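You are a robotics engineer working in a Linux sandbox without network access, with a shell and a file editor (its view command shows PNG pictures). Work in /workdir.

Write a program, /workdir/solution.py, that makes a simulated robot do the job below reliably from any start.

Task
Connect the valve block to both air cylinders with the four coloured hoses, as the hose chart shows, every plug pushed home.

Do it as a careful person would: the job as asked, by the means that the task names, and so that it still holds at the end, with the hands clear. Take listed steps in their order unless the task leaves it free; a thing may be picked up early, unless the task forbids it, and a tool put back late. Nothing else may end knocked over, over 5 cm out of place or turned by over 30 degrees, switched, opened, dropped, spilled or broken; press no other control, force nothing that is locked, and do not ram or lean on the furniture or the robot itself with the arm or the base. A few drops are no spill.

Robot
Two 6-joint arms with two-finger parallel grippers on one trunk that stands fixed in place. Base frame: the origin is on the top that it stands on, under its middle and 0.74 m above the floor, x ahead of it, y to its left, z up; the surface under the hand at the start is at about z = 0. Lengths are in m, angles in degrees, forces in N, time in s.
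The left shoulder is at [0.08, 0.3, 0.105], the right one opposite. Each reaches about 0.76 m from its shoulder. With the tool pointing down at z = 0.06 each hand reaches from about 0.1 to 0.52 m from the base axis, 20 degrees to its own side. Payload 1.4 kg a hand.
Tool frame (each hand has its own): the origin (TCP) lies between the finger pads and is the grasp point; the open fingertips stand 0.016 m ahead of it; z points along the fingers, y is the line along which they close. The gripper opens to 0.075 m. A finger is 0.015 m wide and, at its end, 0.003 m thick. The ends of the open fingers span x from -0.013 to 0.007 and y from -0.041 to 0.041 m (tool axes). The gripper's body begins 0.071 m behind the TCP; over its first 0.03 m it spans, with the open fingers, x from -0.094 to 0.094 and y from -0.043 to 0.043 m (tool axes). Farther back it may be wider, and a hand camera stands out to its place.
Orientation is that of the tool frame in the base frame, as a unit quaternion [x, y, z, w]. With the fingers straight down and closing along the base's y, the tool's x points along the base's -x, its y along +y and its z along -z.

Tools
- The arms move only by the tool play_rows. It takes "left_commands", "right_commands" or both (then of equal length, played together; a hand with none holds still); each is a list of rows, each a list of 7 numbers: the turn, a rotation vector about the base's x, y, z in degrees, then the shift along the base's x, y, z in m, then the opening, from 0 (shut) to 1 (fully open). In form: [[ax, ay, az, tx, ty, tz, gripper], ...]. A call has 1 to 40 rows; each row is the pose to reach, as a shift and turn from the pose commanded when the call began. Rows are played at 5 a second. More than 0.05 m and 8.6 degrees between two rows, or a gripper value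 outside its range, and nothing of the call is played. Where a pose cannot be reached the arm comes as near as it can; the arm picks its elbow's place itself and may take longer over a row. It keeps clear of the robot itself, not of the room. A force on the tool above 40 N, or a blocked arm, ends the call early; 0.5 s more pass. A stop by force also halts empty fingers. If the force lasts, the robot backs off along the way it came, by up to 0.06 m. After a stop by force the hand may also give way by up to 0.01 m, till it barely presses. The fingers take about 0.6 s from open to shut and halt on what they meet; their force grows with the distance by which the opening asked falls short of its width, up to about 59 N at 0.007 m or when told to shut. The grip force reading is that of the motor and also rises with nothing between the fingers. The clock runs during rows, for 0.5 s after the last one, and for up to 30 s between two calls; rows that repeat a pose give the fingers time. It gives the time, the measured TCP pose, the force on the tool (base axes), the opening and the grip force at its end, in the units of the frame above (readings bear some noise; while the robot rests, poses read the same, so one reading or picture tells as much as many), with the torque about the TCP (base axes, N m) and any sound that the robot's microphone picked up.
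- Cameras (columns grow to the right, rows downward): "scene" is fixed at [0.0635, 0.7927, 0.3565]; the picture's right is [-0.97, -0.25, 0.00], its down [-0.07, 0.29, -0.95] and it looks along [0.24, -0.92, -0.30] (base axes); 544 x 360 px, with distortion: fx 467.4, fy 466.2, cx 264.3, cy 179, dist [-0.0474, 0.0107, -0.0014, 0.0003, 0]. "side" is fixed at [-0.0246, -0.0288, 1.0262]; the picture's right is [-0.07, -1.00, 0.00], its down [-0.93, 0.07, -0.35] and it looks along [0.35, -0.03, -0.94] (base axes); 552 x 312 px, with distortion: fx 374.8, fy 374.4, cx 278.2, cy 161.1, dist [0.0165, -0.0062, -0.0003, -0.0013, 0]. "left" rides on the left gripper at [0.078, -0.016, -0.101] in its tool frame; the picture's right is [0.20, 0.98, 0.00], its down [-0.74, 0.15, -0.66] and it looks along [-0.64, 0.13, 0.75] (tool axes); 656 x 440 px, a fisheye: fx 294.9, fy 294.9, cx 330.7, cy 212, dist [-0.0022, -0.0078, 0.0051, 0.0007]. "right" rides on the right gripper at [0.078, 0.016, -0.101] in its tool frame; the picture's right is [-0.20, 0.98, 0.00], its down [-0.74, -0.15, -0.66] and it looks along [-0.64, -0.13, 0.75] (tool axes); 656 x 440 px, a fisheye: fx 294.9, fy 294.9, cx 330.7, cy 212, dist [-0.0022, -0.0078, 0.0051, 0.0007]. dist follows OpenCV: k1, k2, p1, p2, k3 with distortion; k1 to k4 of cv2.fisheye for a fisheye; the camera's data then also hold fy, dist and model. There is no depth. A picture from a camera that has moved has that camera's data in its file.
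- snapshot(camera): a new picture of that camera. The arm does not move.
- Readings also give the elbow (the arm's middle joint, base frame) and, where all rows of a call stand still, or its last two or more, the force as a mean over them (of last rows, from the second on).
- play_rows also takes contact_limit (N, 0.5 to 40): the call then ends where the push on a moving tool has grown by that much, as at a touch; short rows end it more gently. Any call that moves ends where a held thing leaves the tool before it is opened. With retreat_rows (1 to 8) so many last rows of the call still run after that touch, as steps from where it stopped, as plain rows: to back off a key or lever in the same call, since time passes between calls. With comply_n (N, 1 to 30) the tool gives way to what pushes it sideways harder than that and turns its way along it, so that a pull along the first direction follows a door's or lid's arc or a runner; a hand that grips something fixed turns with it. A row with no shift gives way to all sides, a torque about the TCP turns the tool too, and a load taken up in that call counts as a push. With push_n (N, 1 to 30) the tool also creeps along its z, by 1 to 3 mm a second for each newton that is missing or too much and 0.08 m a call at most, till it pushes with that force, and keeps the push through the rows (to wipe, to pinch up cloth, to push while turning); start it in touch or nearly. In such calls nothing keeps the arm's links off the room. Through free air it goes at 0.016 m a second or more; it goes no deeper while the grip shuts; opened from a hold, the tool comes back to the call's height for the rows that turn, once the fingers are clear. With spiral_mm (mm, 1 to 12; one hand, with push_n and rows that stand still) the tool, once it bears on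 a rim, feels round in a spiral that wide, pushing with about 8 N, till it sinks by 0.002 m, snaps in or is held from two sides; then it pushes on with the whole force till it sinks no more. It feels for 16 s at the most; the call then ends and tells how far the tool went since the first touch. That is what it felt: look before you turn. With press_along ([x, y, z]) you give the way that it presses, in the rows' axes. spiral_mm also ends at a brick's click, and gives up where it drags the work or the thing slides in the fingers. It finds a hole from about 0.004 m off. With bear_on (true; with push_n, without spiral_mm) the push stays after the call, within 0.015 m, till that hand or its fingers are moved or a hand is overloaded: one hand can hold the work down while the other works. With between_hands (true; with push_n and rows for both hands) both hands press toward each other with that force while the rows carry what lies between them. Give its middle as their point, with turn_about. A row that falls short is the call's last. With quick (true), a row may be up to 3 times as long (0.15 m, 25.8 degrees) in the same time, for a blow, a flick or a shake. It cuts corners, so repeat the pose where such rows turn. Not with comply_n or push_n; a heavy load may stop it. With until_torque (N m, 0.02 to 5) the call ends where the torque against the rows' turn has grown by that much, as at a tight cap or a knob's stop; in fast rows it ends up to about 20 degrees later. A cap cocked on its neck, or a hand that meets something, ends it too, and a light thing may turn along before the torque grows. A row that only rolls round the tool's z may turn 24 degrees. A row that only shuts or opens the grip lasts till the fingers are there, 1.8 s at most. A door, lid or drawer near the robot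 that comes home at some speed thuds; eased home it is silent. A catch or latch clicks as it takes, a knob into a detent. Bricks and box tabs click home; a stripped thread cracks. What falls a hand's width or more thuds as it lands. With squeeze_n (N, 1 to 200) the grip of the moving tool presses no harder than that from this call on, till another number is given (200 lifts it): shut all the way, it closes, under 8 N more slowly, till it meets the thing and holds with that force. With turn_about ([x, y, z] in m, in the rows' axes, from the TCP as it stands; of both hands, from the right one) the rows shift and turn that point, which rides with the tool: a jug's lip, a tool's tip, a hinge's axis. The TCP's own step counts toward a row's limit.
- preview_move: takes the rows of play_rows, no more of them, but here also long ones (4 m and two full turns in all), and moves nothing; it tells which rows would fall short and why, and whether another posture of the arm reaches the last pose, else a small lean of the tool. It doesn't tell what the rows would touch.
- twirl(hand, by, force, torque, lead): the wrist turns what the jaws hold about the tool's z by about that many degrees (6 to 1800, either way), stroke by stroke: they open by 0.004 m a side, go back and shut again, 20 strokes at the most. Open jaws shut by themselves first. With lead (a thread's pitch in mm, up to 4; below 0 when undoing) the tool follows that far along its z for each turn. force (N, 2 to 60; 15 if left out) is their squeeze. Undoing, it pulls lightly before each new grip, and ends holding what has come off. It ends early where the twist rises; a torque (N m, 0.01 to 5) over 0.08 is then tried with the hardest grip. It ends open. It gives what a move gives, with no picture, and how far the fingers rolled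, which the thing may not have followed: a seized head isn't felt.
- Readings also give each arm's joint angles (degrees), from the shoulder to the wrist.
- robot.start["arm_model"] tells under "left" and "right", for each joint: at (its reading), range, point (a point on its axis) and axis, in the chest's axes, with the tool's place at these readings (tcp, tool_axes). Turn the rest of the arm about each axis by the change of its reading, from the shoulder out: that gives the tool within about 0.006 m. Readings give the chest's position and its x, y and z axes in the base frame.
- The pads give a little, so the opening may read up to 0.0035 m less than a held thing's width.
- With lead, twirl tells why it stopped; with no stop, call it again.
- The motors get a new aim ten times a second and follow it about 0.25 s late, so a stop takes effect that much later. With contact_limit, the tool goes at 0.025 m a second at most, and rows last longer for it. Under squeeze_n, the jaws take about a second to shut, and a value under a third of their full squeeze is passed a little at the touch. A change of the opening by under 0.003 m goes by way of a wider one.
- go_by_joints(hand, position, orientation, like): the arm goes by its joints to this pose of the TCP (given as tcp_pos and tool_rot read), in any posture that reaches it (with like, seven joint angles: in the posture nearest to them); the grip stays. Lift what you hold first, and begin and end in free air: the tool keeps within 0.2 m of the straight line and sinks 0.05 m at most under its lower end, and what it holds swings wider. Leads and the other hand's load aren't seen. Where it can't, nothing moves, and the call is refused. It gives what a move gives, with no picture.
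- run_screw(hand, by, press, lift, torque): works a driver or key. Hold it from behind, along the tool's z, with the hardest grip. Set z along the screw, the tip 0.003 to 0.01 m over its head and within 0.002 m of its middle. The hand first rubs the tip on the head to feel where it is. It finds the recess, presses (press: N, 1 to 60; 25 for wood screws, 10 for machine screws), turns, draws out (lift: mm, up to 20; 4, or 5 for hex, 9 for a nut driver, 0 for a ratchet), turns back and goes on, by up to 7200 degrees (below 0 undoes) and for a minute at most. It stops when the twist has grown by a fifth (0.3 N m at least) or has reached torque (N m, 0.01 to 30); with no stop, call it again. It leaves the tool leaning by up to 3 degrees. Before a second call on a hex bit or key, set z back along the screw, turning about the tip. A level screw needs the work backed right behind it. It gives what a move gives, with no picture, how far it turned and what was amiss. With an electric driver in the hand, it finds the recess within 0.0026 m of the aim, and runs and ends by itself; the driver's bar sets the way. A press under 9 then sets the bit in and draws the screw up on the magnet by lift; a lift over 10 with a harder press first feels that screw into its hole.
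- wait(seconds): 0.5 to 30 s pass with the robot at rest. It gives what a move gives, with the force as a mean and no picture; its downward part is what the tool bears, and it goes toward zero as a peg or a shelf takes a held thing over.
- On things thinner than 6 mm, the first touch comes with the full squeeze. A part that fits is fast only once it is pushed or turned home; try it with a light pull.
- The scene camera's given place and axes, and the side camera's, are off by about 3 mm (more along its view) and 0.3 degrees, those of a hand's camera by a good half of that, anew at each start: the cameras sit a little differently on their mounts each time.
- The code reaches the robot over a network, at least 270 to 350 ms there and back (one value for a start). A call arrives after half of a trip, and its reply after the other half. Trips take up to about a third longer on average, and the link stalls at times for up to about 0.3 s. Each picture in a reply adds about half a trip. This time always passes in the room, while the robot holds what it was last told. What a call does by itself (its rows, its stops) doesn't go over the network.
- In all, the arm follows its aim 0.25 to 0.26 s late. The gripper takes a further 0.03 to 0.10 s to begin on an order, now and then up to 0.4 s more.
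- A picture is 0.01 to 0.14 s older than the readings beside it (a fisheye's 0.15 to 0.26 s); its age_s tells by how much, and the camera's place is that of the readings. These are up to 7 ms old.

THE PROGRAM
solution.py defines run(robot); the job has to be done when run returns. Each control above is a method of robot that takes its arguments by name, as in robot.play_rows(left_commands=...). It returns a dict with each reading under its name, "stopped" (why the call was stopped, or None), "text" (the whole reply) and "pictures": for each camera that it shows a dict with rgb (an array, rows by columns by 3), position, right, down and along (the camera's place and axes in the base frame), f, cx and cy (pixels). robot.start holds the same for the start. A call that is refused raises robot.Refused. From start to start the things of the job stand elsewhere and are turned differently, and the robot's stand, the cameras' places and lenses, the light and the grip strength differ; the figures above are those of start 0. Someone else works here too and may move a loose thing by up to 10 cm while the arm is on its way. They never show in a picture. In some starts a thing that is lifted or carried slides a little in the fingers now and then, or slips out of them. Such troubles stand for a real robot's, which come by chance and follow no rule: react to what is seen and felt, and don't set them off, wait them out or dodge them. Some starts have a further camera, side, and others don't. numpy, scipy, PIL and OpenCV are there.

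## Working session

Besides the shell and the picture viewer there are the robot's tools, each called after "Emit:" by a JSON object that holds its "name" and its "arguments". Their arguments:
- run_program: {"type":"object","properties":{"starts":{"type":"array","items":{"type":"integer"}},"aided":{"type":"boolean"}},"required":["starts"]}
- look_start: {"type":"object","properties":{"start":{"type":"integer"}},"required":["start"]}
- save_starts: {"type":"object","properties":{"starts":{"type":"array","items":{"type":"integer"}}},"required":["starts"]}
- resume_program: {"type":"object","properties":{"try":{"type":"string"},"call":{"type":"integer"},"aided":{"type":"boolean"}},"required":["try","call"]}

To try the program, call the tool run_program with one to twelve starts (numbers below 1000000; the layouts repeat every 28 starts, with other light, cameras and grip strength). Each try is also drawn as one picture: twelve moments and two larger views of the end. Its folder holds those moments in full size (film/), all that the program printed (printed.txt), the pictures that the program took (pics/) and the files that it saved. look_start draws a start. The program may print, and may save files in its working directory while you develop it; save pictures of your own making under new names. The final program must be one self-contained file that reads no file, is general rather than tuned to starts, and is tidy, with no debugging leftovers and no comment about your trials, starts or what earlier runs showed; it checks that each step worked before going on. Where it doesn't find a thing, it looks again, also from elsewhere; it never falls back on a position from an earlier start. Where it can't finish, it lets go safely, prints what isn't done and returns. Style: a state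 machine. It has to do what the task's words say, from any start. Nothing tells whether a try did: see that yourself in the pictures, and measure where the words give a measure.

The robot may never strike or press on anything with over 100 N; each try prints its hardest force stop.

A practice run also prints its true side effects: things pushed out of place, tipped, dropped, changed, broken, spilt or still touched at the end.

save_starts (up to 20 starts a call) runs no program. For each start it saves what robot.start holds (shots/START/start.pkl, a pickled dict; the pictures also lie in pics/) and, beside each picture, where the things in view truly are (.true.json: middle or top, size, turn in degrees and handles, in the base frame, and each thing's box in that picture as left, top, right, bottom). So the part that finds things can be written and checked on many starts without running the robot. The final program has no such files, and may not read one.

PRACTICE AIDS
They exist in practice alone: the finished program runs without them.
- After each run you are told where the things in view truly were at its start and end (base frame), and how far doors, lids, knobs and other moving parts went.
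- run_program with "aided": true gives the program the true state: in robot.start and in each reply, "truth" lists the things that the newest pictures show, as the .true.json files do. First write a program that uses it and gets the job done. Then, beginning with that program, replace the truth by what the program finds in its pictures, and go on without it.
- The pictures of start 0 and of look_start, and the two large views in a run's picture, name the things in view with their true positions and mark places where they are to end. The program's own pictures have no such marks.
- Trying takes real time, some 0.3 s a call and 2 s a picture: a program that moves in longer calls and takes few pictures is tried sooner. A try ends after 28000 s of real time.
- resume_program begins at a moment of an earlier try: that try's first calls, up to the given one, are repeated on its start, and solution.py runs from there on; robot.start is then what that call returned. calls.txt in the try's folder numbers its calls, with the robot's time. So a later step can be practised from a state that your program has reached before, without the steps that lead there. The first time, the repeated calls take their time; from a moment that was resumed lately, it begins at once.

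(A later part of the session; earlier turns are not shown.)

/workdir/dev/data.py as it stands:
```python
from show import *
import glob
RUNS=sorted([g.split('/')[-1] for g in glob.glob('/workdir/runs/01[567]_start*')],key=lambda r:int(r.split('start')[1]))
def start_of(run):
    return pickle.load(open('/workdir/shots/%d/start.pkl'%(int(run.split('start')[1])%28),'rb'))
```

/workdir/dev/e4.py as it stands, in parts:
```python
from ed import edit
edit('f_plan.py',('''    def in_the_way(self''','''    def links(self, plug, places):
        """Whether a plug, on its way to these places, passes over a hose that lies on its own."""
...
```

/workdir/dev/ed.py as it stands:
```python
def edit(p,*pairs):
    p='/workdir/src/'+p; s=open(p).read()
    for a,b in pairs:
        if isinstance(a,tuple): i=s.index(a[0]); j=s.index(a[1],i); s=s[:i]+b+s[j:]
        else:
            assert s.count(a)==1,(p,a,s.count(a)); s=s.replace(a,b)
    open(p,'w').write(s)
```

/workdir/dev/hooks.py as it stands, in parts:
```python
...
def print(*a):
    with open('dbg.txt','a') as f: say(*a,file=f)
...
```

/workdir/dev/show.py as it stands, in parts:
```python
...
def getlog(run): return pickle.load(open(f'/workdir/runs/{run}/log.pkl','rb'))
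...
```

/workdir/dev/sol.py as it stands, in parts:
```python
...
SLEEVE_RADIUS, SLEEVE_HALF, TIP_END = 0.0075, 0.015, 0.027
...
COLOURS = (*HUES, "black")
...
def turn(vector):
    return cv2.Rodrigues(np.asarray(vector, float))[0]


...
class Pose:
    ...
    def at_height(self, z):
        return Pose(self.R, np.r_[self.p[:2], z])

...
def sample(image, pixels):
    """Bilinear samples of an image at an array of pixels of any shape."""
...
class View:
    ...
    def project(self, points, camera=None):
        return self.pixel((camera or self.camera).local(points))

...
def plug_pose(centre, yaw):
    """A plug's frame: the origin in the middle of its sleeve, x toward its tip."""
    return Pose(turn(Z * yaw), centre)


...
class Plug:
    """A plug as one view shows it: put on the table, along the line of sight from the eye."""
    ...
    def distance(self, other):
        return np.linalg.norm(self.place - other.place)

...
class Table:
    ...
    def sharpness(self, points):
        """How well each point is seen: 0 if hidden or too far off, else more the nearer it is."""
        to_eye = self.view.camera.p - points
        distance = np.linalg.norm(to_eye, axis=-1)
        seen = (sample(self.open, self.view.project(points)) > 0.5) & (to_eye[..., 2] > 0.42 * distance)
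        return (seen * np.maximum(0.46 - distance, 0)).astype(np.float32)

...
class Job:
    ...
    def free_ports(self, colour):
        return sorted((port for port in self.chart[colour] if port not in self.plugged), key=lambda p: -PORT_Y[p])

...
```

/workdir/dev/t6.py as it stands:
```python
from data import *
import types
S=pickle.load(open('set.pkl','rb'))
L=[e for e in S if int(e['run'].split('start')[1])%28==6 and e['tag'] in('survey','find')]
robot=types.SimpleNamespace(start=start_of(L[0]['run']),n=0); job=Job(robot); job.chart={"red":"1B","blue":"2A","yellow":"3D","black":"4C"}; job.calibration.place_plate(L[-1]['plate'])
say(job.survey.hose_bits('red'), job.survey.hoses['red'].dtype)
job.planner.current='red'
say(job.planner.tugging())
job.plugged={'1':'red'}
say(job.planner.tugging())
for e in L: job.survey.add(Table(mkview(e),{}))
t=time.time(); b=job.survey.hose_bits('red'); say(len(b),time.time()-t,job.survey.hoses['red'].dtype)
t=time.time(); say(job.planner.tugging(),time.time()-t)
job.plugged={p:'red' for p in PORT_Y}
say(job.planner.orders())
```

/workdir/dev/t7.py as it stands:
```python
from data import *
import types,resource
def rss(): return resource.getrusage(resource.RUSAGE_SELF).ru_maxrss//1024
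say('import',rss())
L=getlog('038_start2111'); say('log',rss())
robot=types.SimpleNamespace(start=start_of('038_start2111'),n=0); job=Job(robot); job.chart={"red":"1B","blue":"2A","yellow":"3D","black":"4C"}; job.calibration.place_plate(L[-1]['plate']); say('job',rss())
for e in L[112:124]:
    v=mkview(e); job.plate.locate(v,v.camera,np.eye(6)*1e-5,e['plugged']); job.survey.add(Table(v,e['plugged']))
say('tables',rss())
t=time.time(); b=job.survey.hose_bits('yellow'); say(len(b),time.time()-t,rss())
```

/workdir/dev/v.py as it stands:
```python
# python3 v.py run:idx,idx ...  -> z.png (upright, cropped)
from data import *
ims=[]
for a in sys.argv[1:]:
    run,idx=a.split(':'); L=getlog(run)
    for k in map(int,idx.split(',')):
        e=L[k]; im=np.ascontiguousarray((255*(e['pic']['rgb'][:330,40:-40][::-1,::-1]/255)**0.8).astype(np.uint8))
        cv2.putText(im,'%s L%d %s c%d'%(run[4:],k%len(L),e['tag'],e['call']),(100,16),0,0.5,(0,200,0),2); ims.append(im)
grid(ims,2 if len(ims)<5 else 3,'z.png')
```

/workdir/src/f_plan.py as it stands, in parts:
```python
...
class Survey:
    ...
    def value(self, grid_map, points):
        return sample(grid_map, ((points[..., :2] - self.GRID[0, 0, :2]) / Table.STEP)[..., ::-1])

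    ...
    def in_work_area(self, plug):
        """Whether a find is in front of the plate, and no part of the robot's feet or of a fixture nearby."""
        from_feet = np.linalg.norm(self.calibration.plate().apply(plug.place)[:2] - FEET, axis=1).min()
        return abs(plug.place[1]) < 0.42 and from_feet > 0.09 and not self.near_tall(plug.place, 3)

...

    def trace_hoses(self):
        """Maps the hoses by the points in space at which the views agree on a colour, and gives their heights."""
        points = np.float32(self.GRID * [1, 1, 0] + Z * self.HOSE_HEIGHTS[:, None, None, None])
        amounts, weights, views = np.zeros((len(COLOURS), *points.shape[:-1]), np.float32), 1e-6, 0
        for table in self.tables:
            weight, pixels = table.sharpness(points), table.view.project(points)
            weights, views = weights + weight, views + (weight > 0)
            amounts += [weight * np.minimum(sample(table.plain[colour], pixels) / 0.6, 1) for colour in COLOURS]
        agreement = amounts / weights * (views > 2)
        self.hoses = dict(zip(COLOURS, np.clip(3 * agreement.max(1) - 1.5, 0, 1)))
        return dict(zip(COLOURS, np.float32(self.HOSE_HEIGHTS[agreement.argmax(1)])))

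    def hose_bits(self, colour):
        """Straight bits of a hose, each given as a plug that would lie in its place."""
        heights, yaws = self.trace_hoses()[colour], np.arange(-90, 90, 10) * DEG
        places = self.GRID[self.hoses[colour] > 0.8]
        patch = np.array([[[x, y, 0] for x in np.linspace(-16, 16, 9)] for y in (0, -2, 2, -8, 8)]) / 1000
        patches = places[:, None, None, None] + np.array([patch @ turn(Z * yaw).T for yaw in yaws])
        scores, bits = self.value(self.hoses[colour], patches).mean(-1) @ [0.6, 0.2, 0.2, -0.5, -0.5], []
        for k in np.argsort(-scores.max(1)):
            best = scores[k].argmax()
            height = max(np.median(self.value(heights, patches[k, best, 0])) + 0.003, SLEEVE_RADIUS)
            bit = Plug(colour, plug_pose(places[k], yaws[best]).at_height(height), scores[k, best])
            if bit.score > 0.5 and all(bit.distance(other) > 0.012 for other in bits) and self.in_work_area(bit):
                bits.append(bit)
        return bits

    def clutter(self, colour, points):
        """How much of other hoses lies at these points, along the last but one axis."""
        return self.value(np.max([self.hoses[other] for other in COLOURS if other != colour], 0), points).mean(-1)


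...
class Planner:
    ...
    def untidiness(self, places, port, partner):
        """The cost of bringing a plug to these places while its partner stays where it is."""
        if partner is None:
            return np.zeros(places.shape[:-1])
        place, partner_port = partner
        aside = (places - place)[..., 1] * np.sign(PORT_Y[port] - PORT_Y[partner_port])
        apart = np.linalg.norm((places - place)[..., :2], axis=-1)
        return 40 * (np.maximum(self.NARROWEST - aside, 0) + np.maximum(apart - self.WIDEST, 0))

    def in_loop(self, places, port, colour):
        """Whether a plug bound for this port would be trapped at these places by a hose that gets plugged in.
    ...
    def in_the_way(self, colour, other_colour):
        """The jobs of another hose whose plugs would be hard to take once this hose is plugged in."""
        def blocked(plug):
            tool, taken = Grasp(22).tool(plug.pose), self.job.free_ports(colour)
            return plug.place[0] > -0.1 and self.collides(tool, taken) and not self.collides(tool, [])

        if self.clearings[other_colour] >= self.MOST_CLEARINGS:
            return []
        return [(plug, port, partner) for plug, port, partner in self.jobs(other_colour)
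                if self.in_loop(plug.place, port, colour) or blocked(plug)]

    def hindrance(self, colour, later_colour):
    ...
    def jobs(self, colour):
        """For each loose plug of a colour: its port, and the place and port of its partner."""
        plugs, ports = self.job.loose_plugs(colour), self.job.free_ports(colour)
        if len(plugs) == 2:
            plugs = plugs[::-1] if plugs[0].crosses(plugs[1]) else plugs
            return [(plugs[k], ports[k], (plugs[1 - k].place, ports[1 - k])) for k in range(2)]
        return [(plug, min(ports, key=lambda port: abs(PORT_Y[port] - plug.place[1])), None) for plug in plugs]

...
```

View /workdir/dev/z.png

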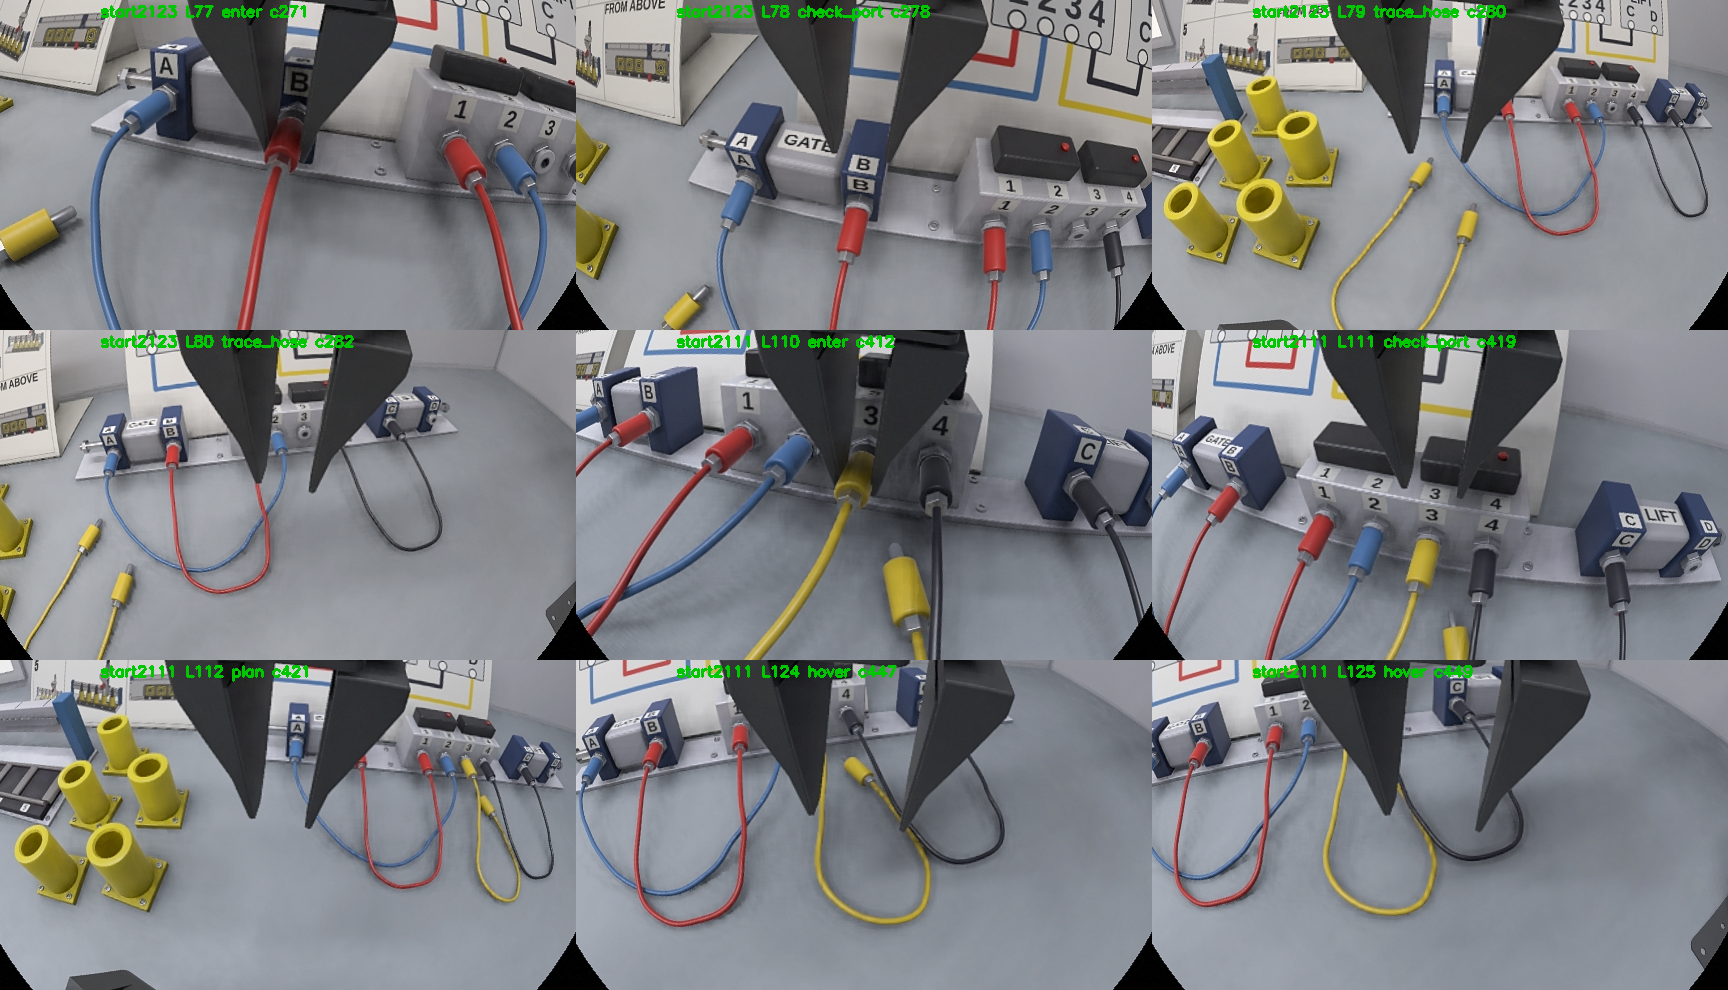

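```bash
cd /workdir/dev; for r in 2123 2111; do grep "PLUGS\|^DO" ../runs/038_start$r/dbg.txt | grep -B3 -A2 "DO TUG" | cut -c1-300; done; grep "PLUGS\|^DO" ../runs/038_start2106/dbg.txt | tail -12 | cut -c1-330; ls ../runs/038_start2106/pics | sed 's/_.*//' | uniq | tr '\n' ' ' | tail -c 200; cat sheet.py
```

```text
PLUGS 2AC41 red(-140,73,28|0.94) yel(-98,247,-24|0.99) yel(-160,199,-16|1.00) {('blue', 'black'): 3.3, ('red', 'blue'): 2.0} {'red': [0.4]}
DO left red(-140,73,28|0.94) 22/6/0 -> B call 250 look 71 t 578 cpu 0.4
PLUGS 2AC41B yel(-101,249,-23|0.55) yel(-160,202,-17|1.00) {('blue', 'black'): 5.3, ('red', 'blue'): 2.4, ('red', 'black'): 0.4, ('black', 'blue'): 1.0} {'yellow': [6.1]}
DO TUG left yel(-142,266,-29|0.92) z8 10 -> ([-230.0, 0.0], -30) call 300 look 89 t 704 cpu 17.3
PLUGS 2AC41B yel(-202,108,53|1.00) yel(-189,-21,-32|1.00) {('blue', 'black'): 5.3, ('red', 'blue'): 16.4, ('red', 'black'): 0.4, ('black', 'blue'): 1.0} {'yellow': [2.1, 2.5, 3.1, 4.0]}
DO right yel(-202,108,53|1.00) 22/6/0 -> 3 call 323 look 95 t 797 cpu 2.7
PLUGS 2AB1C4 yel(-130,207,38|0.97) yel(-136,4,-23|1.00) {('blue', 'black'): 3.3, ('red', 'blue'): 6.8, ('red', 'black'): 1.0} {'yellow': [3.2, 3.3, 3.4, 6.6]}
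DO left yel(-130,207,38|0.97) 22/6/0 -> 3 call 388 look 104 t 911 cpu 2.5
PLUGS 2AB1C43 yel(-55,-46,179|0.61) {('blue', 'black'): 3.3, ('red', 'blue'): 10.8, ('red', 'black'): 2.0} {'yellow': []}
DO TUG left yel(-178,-56,-29|0.86) z7 10 -> ([-220.0, -130.0], -30) call 445 look 124 t 1119 cpu 20.6
PLUGS 2AB1C43 yel(-90,-16,38|0.93) {('blue', 'black'): 5.3, ('black', 'yellow'): 2.0, ('yellow', 'black'): 2.2, ('red', 'blue'): 27.8, ('red', 'black'): 2.0} {'yellow': [0.5]}
DO right yel(-90,-16,38|0.93) 22/6/0 -> D call 467 look 131 t 1231 cpu 0.4
PLUGS C4A red(-143,-174,20|0.95) red(-67,-251,11|0.82) yel*(-172,187,1|0.82) yel(-206,54,-12|0.87) blu(-241,2,-112|1.00) {('blue', 'yellow'): 2.0, ('yellow', 'blue'): 3.4} {'blue': [0.4]}
DO left blu(-241,2,-112|1.00) 22/6/0 -> 2 call 196 look 59 t 469 cpu 0.2
PLUGS C4A2 red(-143,-174,20|0.95) red(-67,-251,11|0.82) yel*(-172,187,1|0.82) yel(-207,53,-12|1.00) {('blue', 'yellow'): 1.2, ('red', 'black'): 2.0, ('yellow', 'blue'): 3.4} {'red': [3.1, 11.3]}
DO right red(-143,-174,20|0.95) 22/6/0 -> ([-130.0, 30.0], 0) call 232 look 68 t 549 cpu 1.9
PLUGS C4A2 red(-128,32,22|0.67) red(-129,-181,-41|0.88) yel(-169,191,9|0.67) yel(-205,67,-15|0.86) {('blue', 'yellow'): 1.2, ('red', 'black'): 0.8, ('yellow', 'blue'): 3.4} {'red': [2.3, 2.7, 3.0, 3.5]}
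DO left red(-129,-181,-41|0.88) 22/6/0 -> ([-140.0, -20.0], 0) call 255 look 74 t 608 cpu 2.4
PLUGS C4A2 red(-131,32,0|0.98) red(-142,-21,3|0.98) yel(-172,187,9|0.99) yel(-204,65,-13|0.89) {('blue', 'yellow'): 1.2, ('red', 'black'): 0.3, ('yellow', 'blue'): 3.4} {'red': [0.4, 3.0]}
DO left red(-131,32,0|0.98) 22/6/0 -> B call 278 look 80 t 668 cpu 1.9
PLUGS C4A2B red(-129,-22,-50|0.97) yel(-172,187,8|0.99) yel(-187,82,-10|0.94) {('blue', 'yellow'): 1.2, ('red', 'blue'): 2.0, ('yellow', 'blue'): 3.4} {'red': [1.8, 3.8]}
DO left yel(-187,82,-10|0.94) 10/-8/0 -> ([-250.0, 110.0], 0) call 311 look 90 t 739 cpu 1.0
PLUGS C4A2B yel(-181,186,-8|0.98) yel(-247,110,-10|1.00) {('blue', 'yellow'): 1.2, ('red', 'yellow'): 3.0, ('red', 'blue'): 8.0, ('yellow', 'blue'): 1.4, ('blue', 'black'): 1.0} {'red': []}
DO TUG right red(-252,142,59|0.81) z17 10 -> ([-230.0, 50.0], 60) call 349 look 104 t 839 cpu 15.1
229 233 235 238 241 245 248 254 256 263 266 274 277 279 284 287 297 299 302 304 309 313 321 323 326 328 332 335 339 341 347 354 356 358 360 362 367 370 377 379 383 385 387 389 391 394 396 399 402 404 # python3 sheet.py RUN lo hi step -> z.png from the saved pics (un-aided runs)
import sys,glob,cv2,numpy as np,os
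run=glob.glob('/workdir/runs/'+sys.argv[1]+'*')[0]
fs=sorted(f for f in glob.glob(run+'/pics/*.png') if ('left' in f or 'right' in f))
if ',' in sys.argv[2]:
    want=[int(x) for x in sys.argv[2].split(',') if x]
    fs=[f for f in fs if int(os.path.basename(f)[:3]) in want]
else:
    lo,hi,step=map(int,sys.argv[2:5])
    fs=[f for f in fs if lo<=int(os.path.basename(f)[:3])<=hi][::step]
ims=[]
n=len(fs); cols=2 if n<=4 else 3 if n<=12 else 4
for f in fs:
    im=cv2.imread(f)[:330,40:-40][::-1,::-1]
    im=np.ascontiguousarray((255*(im/255)**0.8).astype(np.uint8))
    cv2.putText(im,os.path.basename(f)[:-4],(100,20),0,0.7,(0,200,0),2)
    if cols==4: im=cv2.resize(im,None,fx=0.72,fy=0.72,interpolation=cv2.INTER_AREA)
    ims.append(im)
while len(ims)%cols: ims.append(ims[0]*0)
cv2.imwrite('/workdir/dev/z.png',np.vstack([np.hstack(ims[i:i+cols]) for i in range(0,len(ims),cols)]))
print(n)
```

```bash
cd /workdir/dev; python3 sheet.py 038_start2106 323,326,354,356,358,367,377,379,383,385,402,404
```

```text
12
```

View /workdir/dev/z.png

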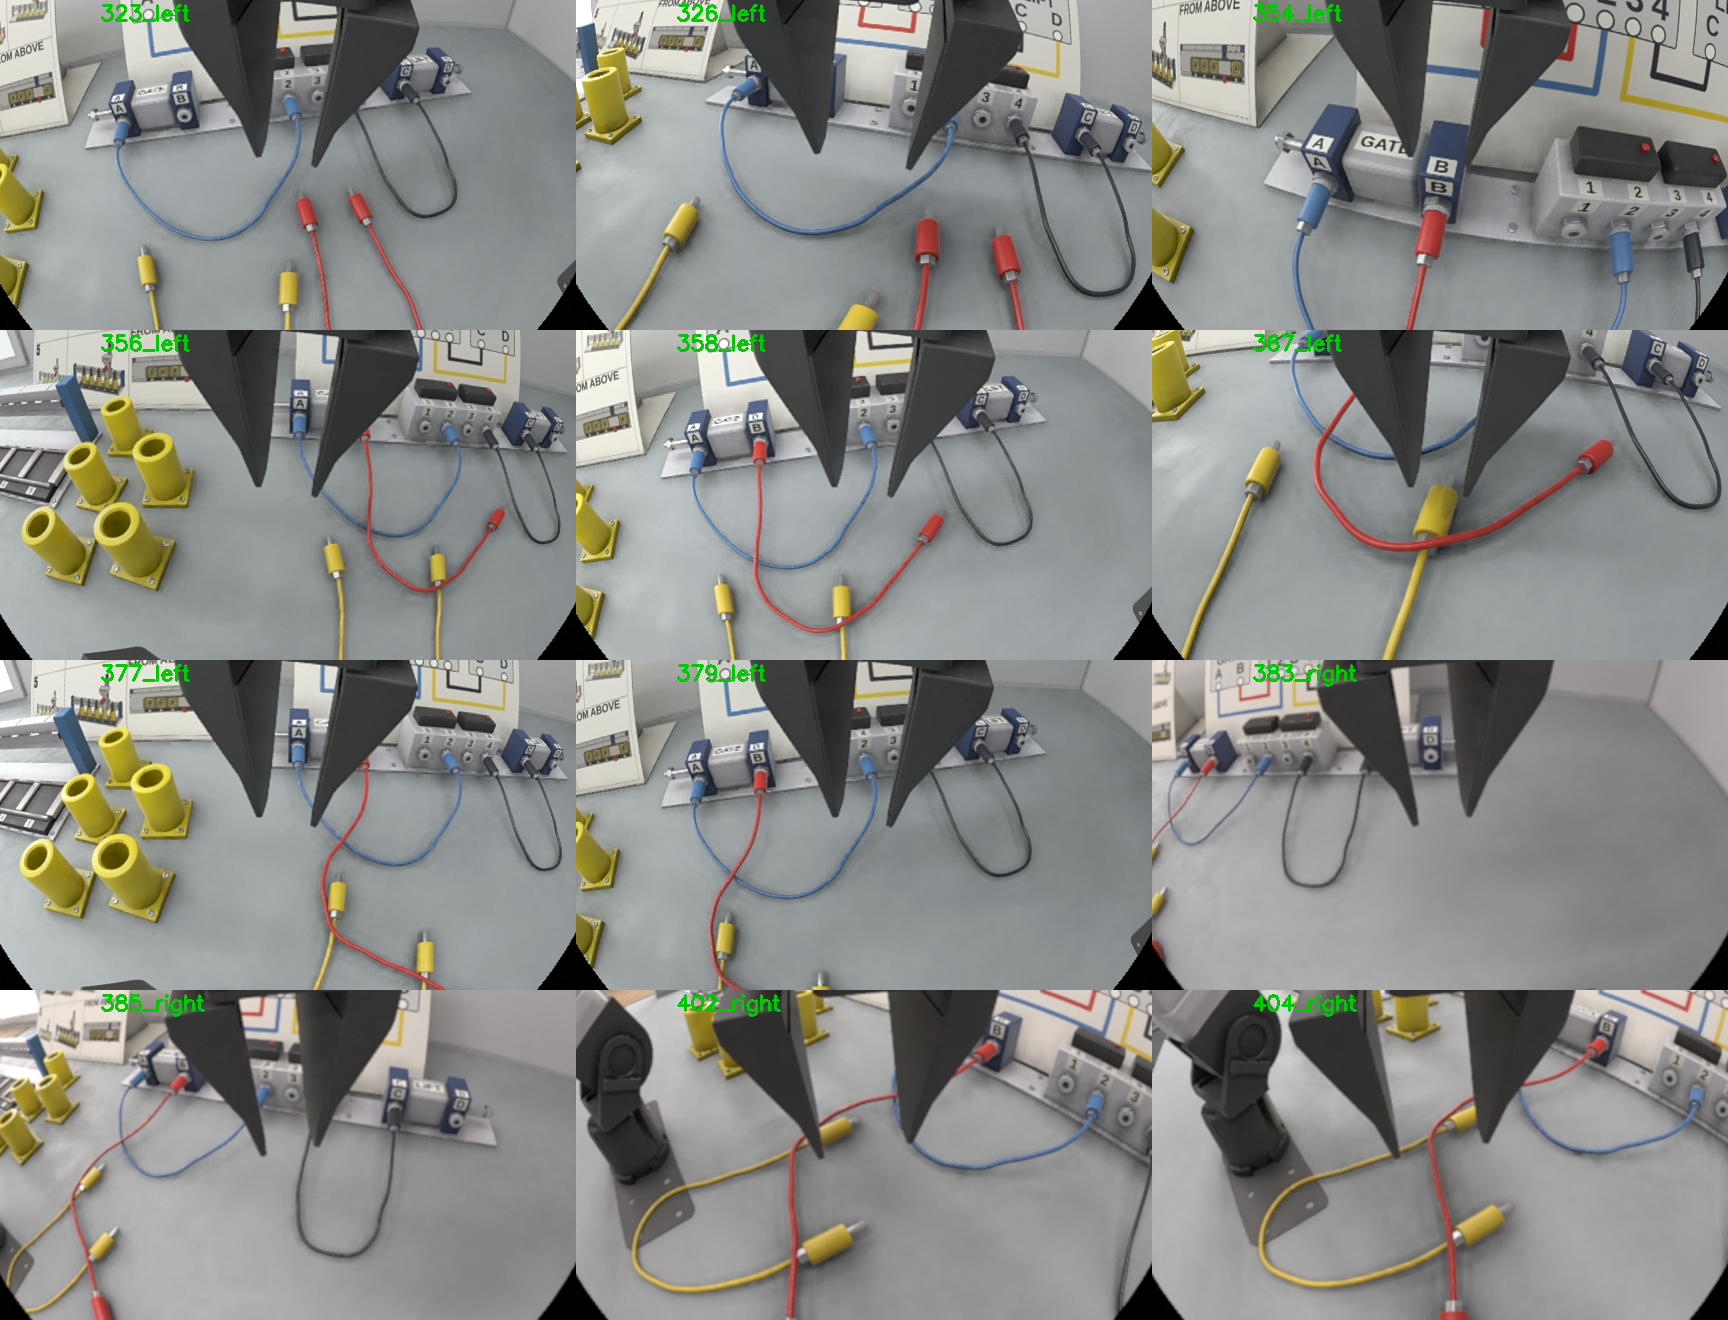

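```bash
cd /workdir/dev; cat > e5.py <<'EOF'
from ed import edit
edit('f_plan.py',(("    def trace_hoses(self)","    def hose_bits("),'''    def agreement(self, z):
        """For each colour, how well the views agree on it at each point of a level."""
        points = np.float32(self.GRID * [1, 1, 0] + Z * z)
        amounts = np.zeros((len(COLOURS), *self.sharpness.shape), np.float32)
        weights, views = 1e-6, 0
        for table in self.tables:
            weight = table.sharpness(points)
            pixels = table.view.project(points[weight > 0])
            weights, views = weights + weight, views + (weight > 0)
            amounts[:, weight > 0] += [weight[weight > 0] * np.minimum(sample(table.plain[colour], pixels) / 0.6, 1)
                                       for colour in COLOURS]
        return amounts / weights * (views > 2)

    def trace_hoses(self):
        """Maps the hoses by the points in space at which the views agree on a colour, and gives their heights."""
        agreement = np.array([self.agreement(z) for z in self.HOSE_HEIGHTS])
        self.hoses = dict(zip(COLOURS, np.clip(3 * agreement.max(0) - 1.5, 0, 1)))
        return dict(zip(COLOURS, np.float32(self.HOSE_HEIGHTS[agreement.argmax(0)])))

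'''),
(("        places = self.GRID[self.hoses[colour] > 0.8]","    def clutter("),'''        patch = np.array([[[x, y, 0] for x in np.linspace(-16, 16, 9)] for y in (0, -2, 2, -8, 8)]) / 1000
        patches, finds, bits = np.array([patch @ turn(Z * yaw).T for yaw in yaws]), [], []
        for place in self.GRID[self.hoses[colour] > 0.8]:
            scores = self.value(self.hoses[colour], place + patches).mean(-1) @ [0.6, 0.2, 0.2, -0.5, -0.5]
            height = max(np.median(self.value(heights, place + patches[scores.argmax(), 0])) + 0.003, SLEEVE_RADIUS)
            finds.append(Plug(colour, plug_pose(place, yaws[scores.argmax()]).at_height(height), scores.max()))
        for bit in sorted(finds, key=lambda find: -find.score):
            if bit.score > 0.5 and all(bit.distance(other) > 0.012 for other in bits) and self.in_work_area(bit):
                bits.append(bit)
        return bits

'''),
("return 40 * (np.maximum(self.NARROWEST - aside, 0) + np.maximum(apart - self.WIDEST, 0))","return 60 * np.maximum(self.NARROWEST - aside, 0) + 40 * np.maximum(apart - self.WIDEST, 0)"),
('''        return [(plug, port, partner) for plug, port, partner in self.jobs(other_colour)
                if self.in_loop(plug.place, port, colour) or blocked(plug)]
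''','''        begun = len(self.job.free_ports(colour)) == 1
        leeway = 0.04 if begun else 0.01 * self.clearings[other_colour]
        return [(plug, port, partner) for plug, port, partner in self.jobs(other_colour)
                if self.in_loop(plug.place - X * leeway, port, colour) or blocked(plug)]
'''))
EOF
python3 e5.py; bash build.sh; python3 t7.py; python3 t6.py; python3 - <<'EOF'
from data import *
L=getlog('038_start2123'); print([t for t in L[-1]['truth'] if t['name']=='yellow hose plug']); print([(i,e['tag']) for i,e in enumerate(L)][-10:])
for i,e in enumerate(L):
    if i>117: print(i,[(t['centre'],t['yaw'],t['tilt']) for t in e['truth'] if t['name']=='yellow hose plug'])
EOF
python3 v.py 038_start2123:125,126,127,128
```

```text
import 87
log 208
job 231
tables 455
23 11.399564504623413 510
[] float32
None
None
20 4.917379856109619 float32
Errand(arm=<sol.Arm object at 0x7f3d12537110>, plug=<sol.Plug object at 0x7f3cfb931d90>, grasp=Grasp(lean=10, back=0.0, reverse=False, tug=True), port=None, spot=<sol.Pose object at 0x7f3cfb8faed0>, tries=0) 7.765317678451538
[]
[{'name': 'yellow hose plug', 'centre': [0.398, -0.215, 0.036], 'size': [0.015, 0.015, 0.042], 'yaw': 61.0, 'tilt': 91, 'foot_top_z': [0.028, 0.044]}, {'name': 'yellow hose plug', 'centre': [0.398, -0.008, 0.036], 'size': [0.015, 0.015, 0.042], 'yaw': -90.0, 'tilt': 90, 'foot_top_z': [0.028, 0.044]}]
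[(123, 'align'), (124, 'enter'), (125, 'check_port'), (126, 'check_port'), (127, 'check_port'), (128, 'check_port'), (129, 'check_port'), (130, 'check_port'), (131, 'check_port'), (132, 'check_port')]
118 [([0.273, -0.213, 0.008], -91.0, 90), ([0.398, -0.008, 0.036], -90.0, 90)]
119 [([0.273, -0.213, 0.008], -91.0, 90), ([0.398, -0.008, 0.036], -90.0, 90)]
120 [([0.273, -0.213, 0.008], -91.0, 90), ([0.398, -0.008, 0.036], -90.0, 90)]
121 [([0.271, -0.214, 0.008], 38.0, 90), ([0.398, -0.008, 0.036], -90.0, 90)]
122 [([0.364, -0.215, 0.066], 38.0, 92), ([0.398, -0.008, 0.036], -90.0, 90)]
123 [([0.375, -0.214, 0.037], 44.0, 91), ([0.398, -0.008, 0.036], -90.0, 90)]
124 [([0.391, -0.215, 0.035], 40.0, 92), ([0.398, -0.008, 0.036], -90.0, 90)]
125 [([0.398, -0.215, 0.036], 61.0, 91), ([0.398, -0.008, 0.036], -90.0, 90)]
126 [([0.398, -0.215, 0.036], 61.0, 91), ([0.398, -0.008, 0.036], -90.0, 90)]
127 [([0.398, -0.215, 0.036], 61.0, 91), ([0.398, -0.008, 0.036], -90.0, 90)]
128 [([0.398, -0.215, 0.036], 61.0, 91), ([0.398, -0.008, 0.036], -90.0, 90)]
129 [([0.398, -0.215, 0.036], 61.0, 91), ([0.398, -0.008, 0.036], -90.0, 90)]
130 [([0.398, -0.215, 0.036], 61.0, 91), ([0.398, -0.008, 0.036], -90.0, 90)]
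131 [([0.398, -0.215, 0.036], 61.0, 91), ([0.398, -0.008, 0.036], -90.0, 90)]
132 [([0.398, -0.215, 0.036], 61.0, 91), ([0.398, -0.008, 0.036], -90.0, 90)]
```

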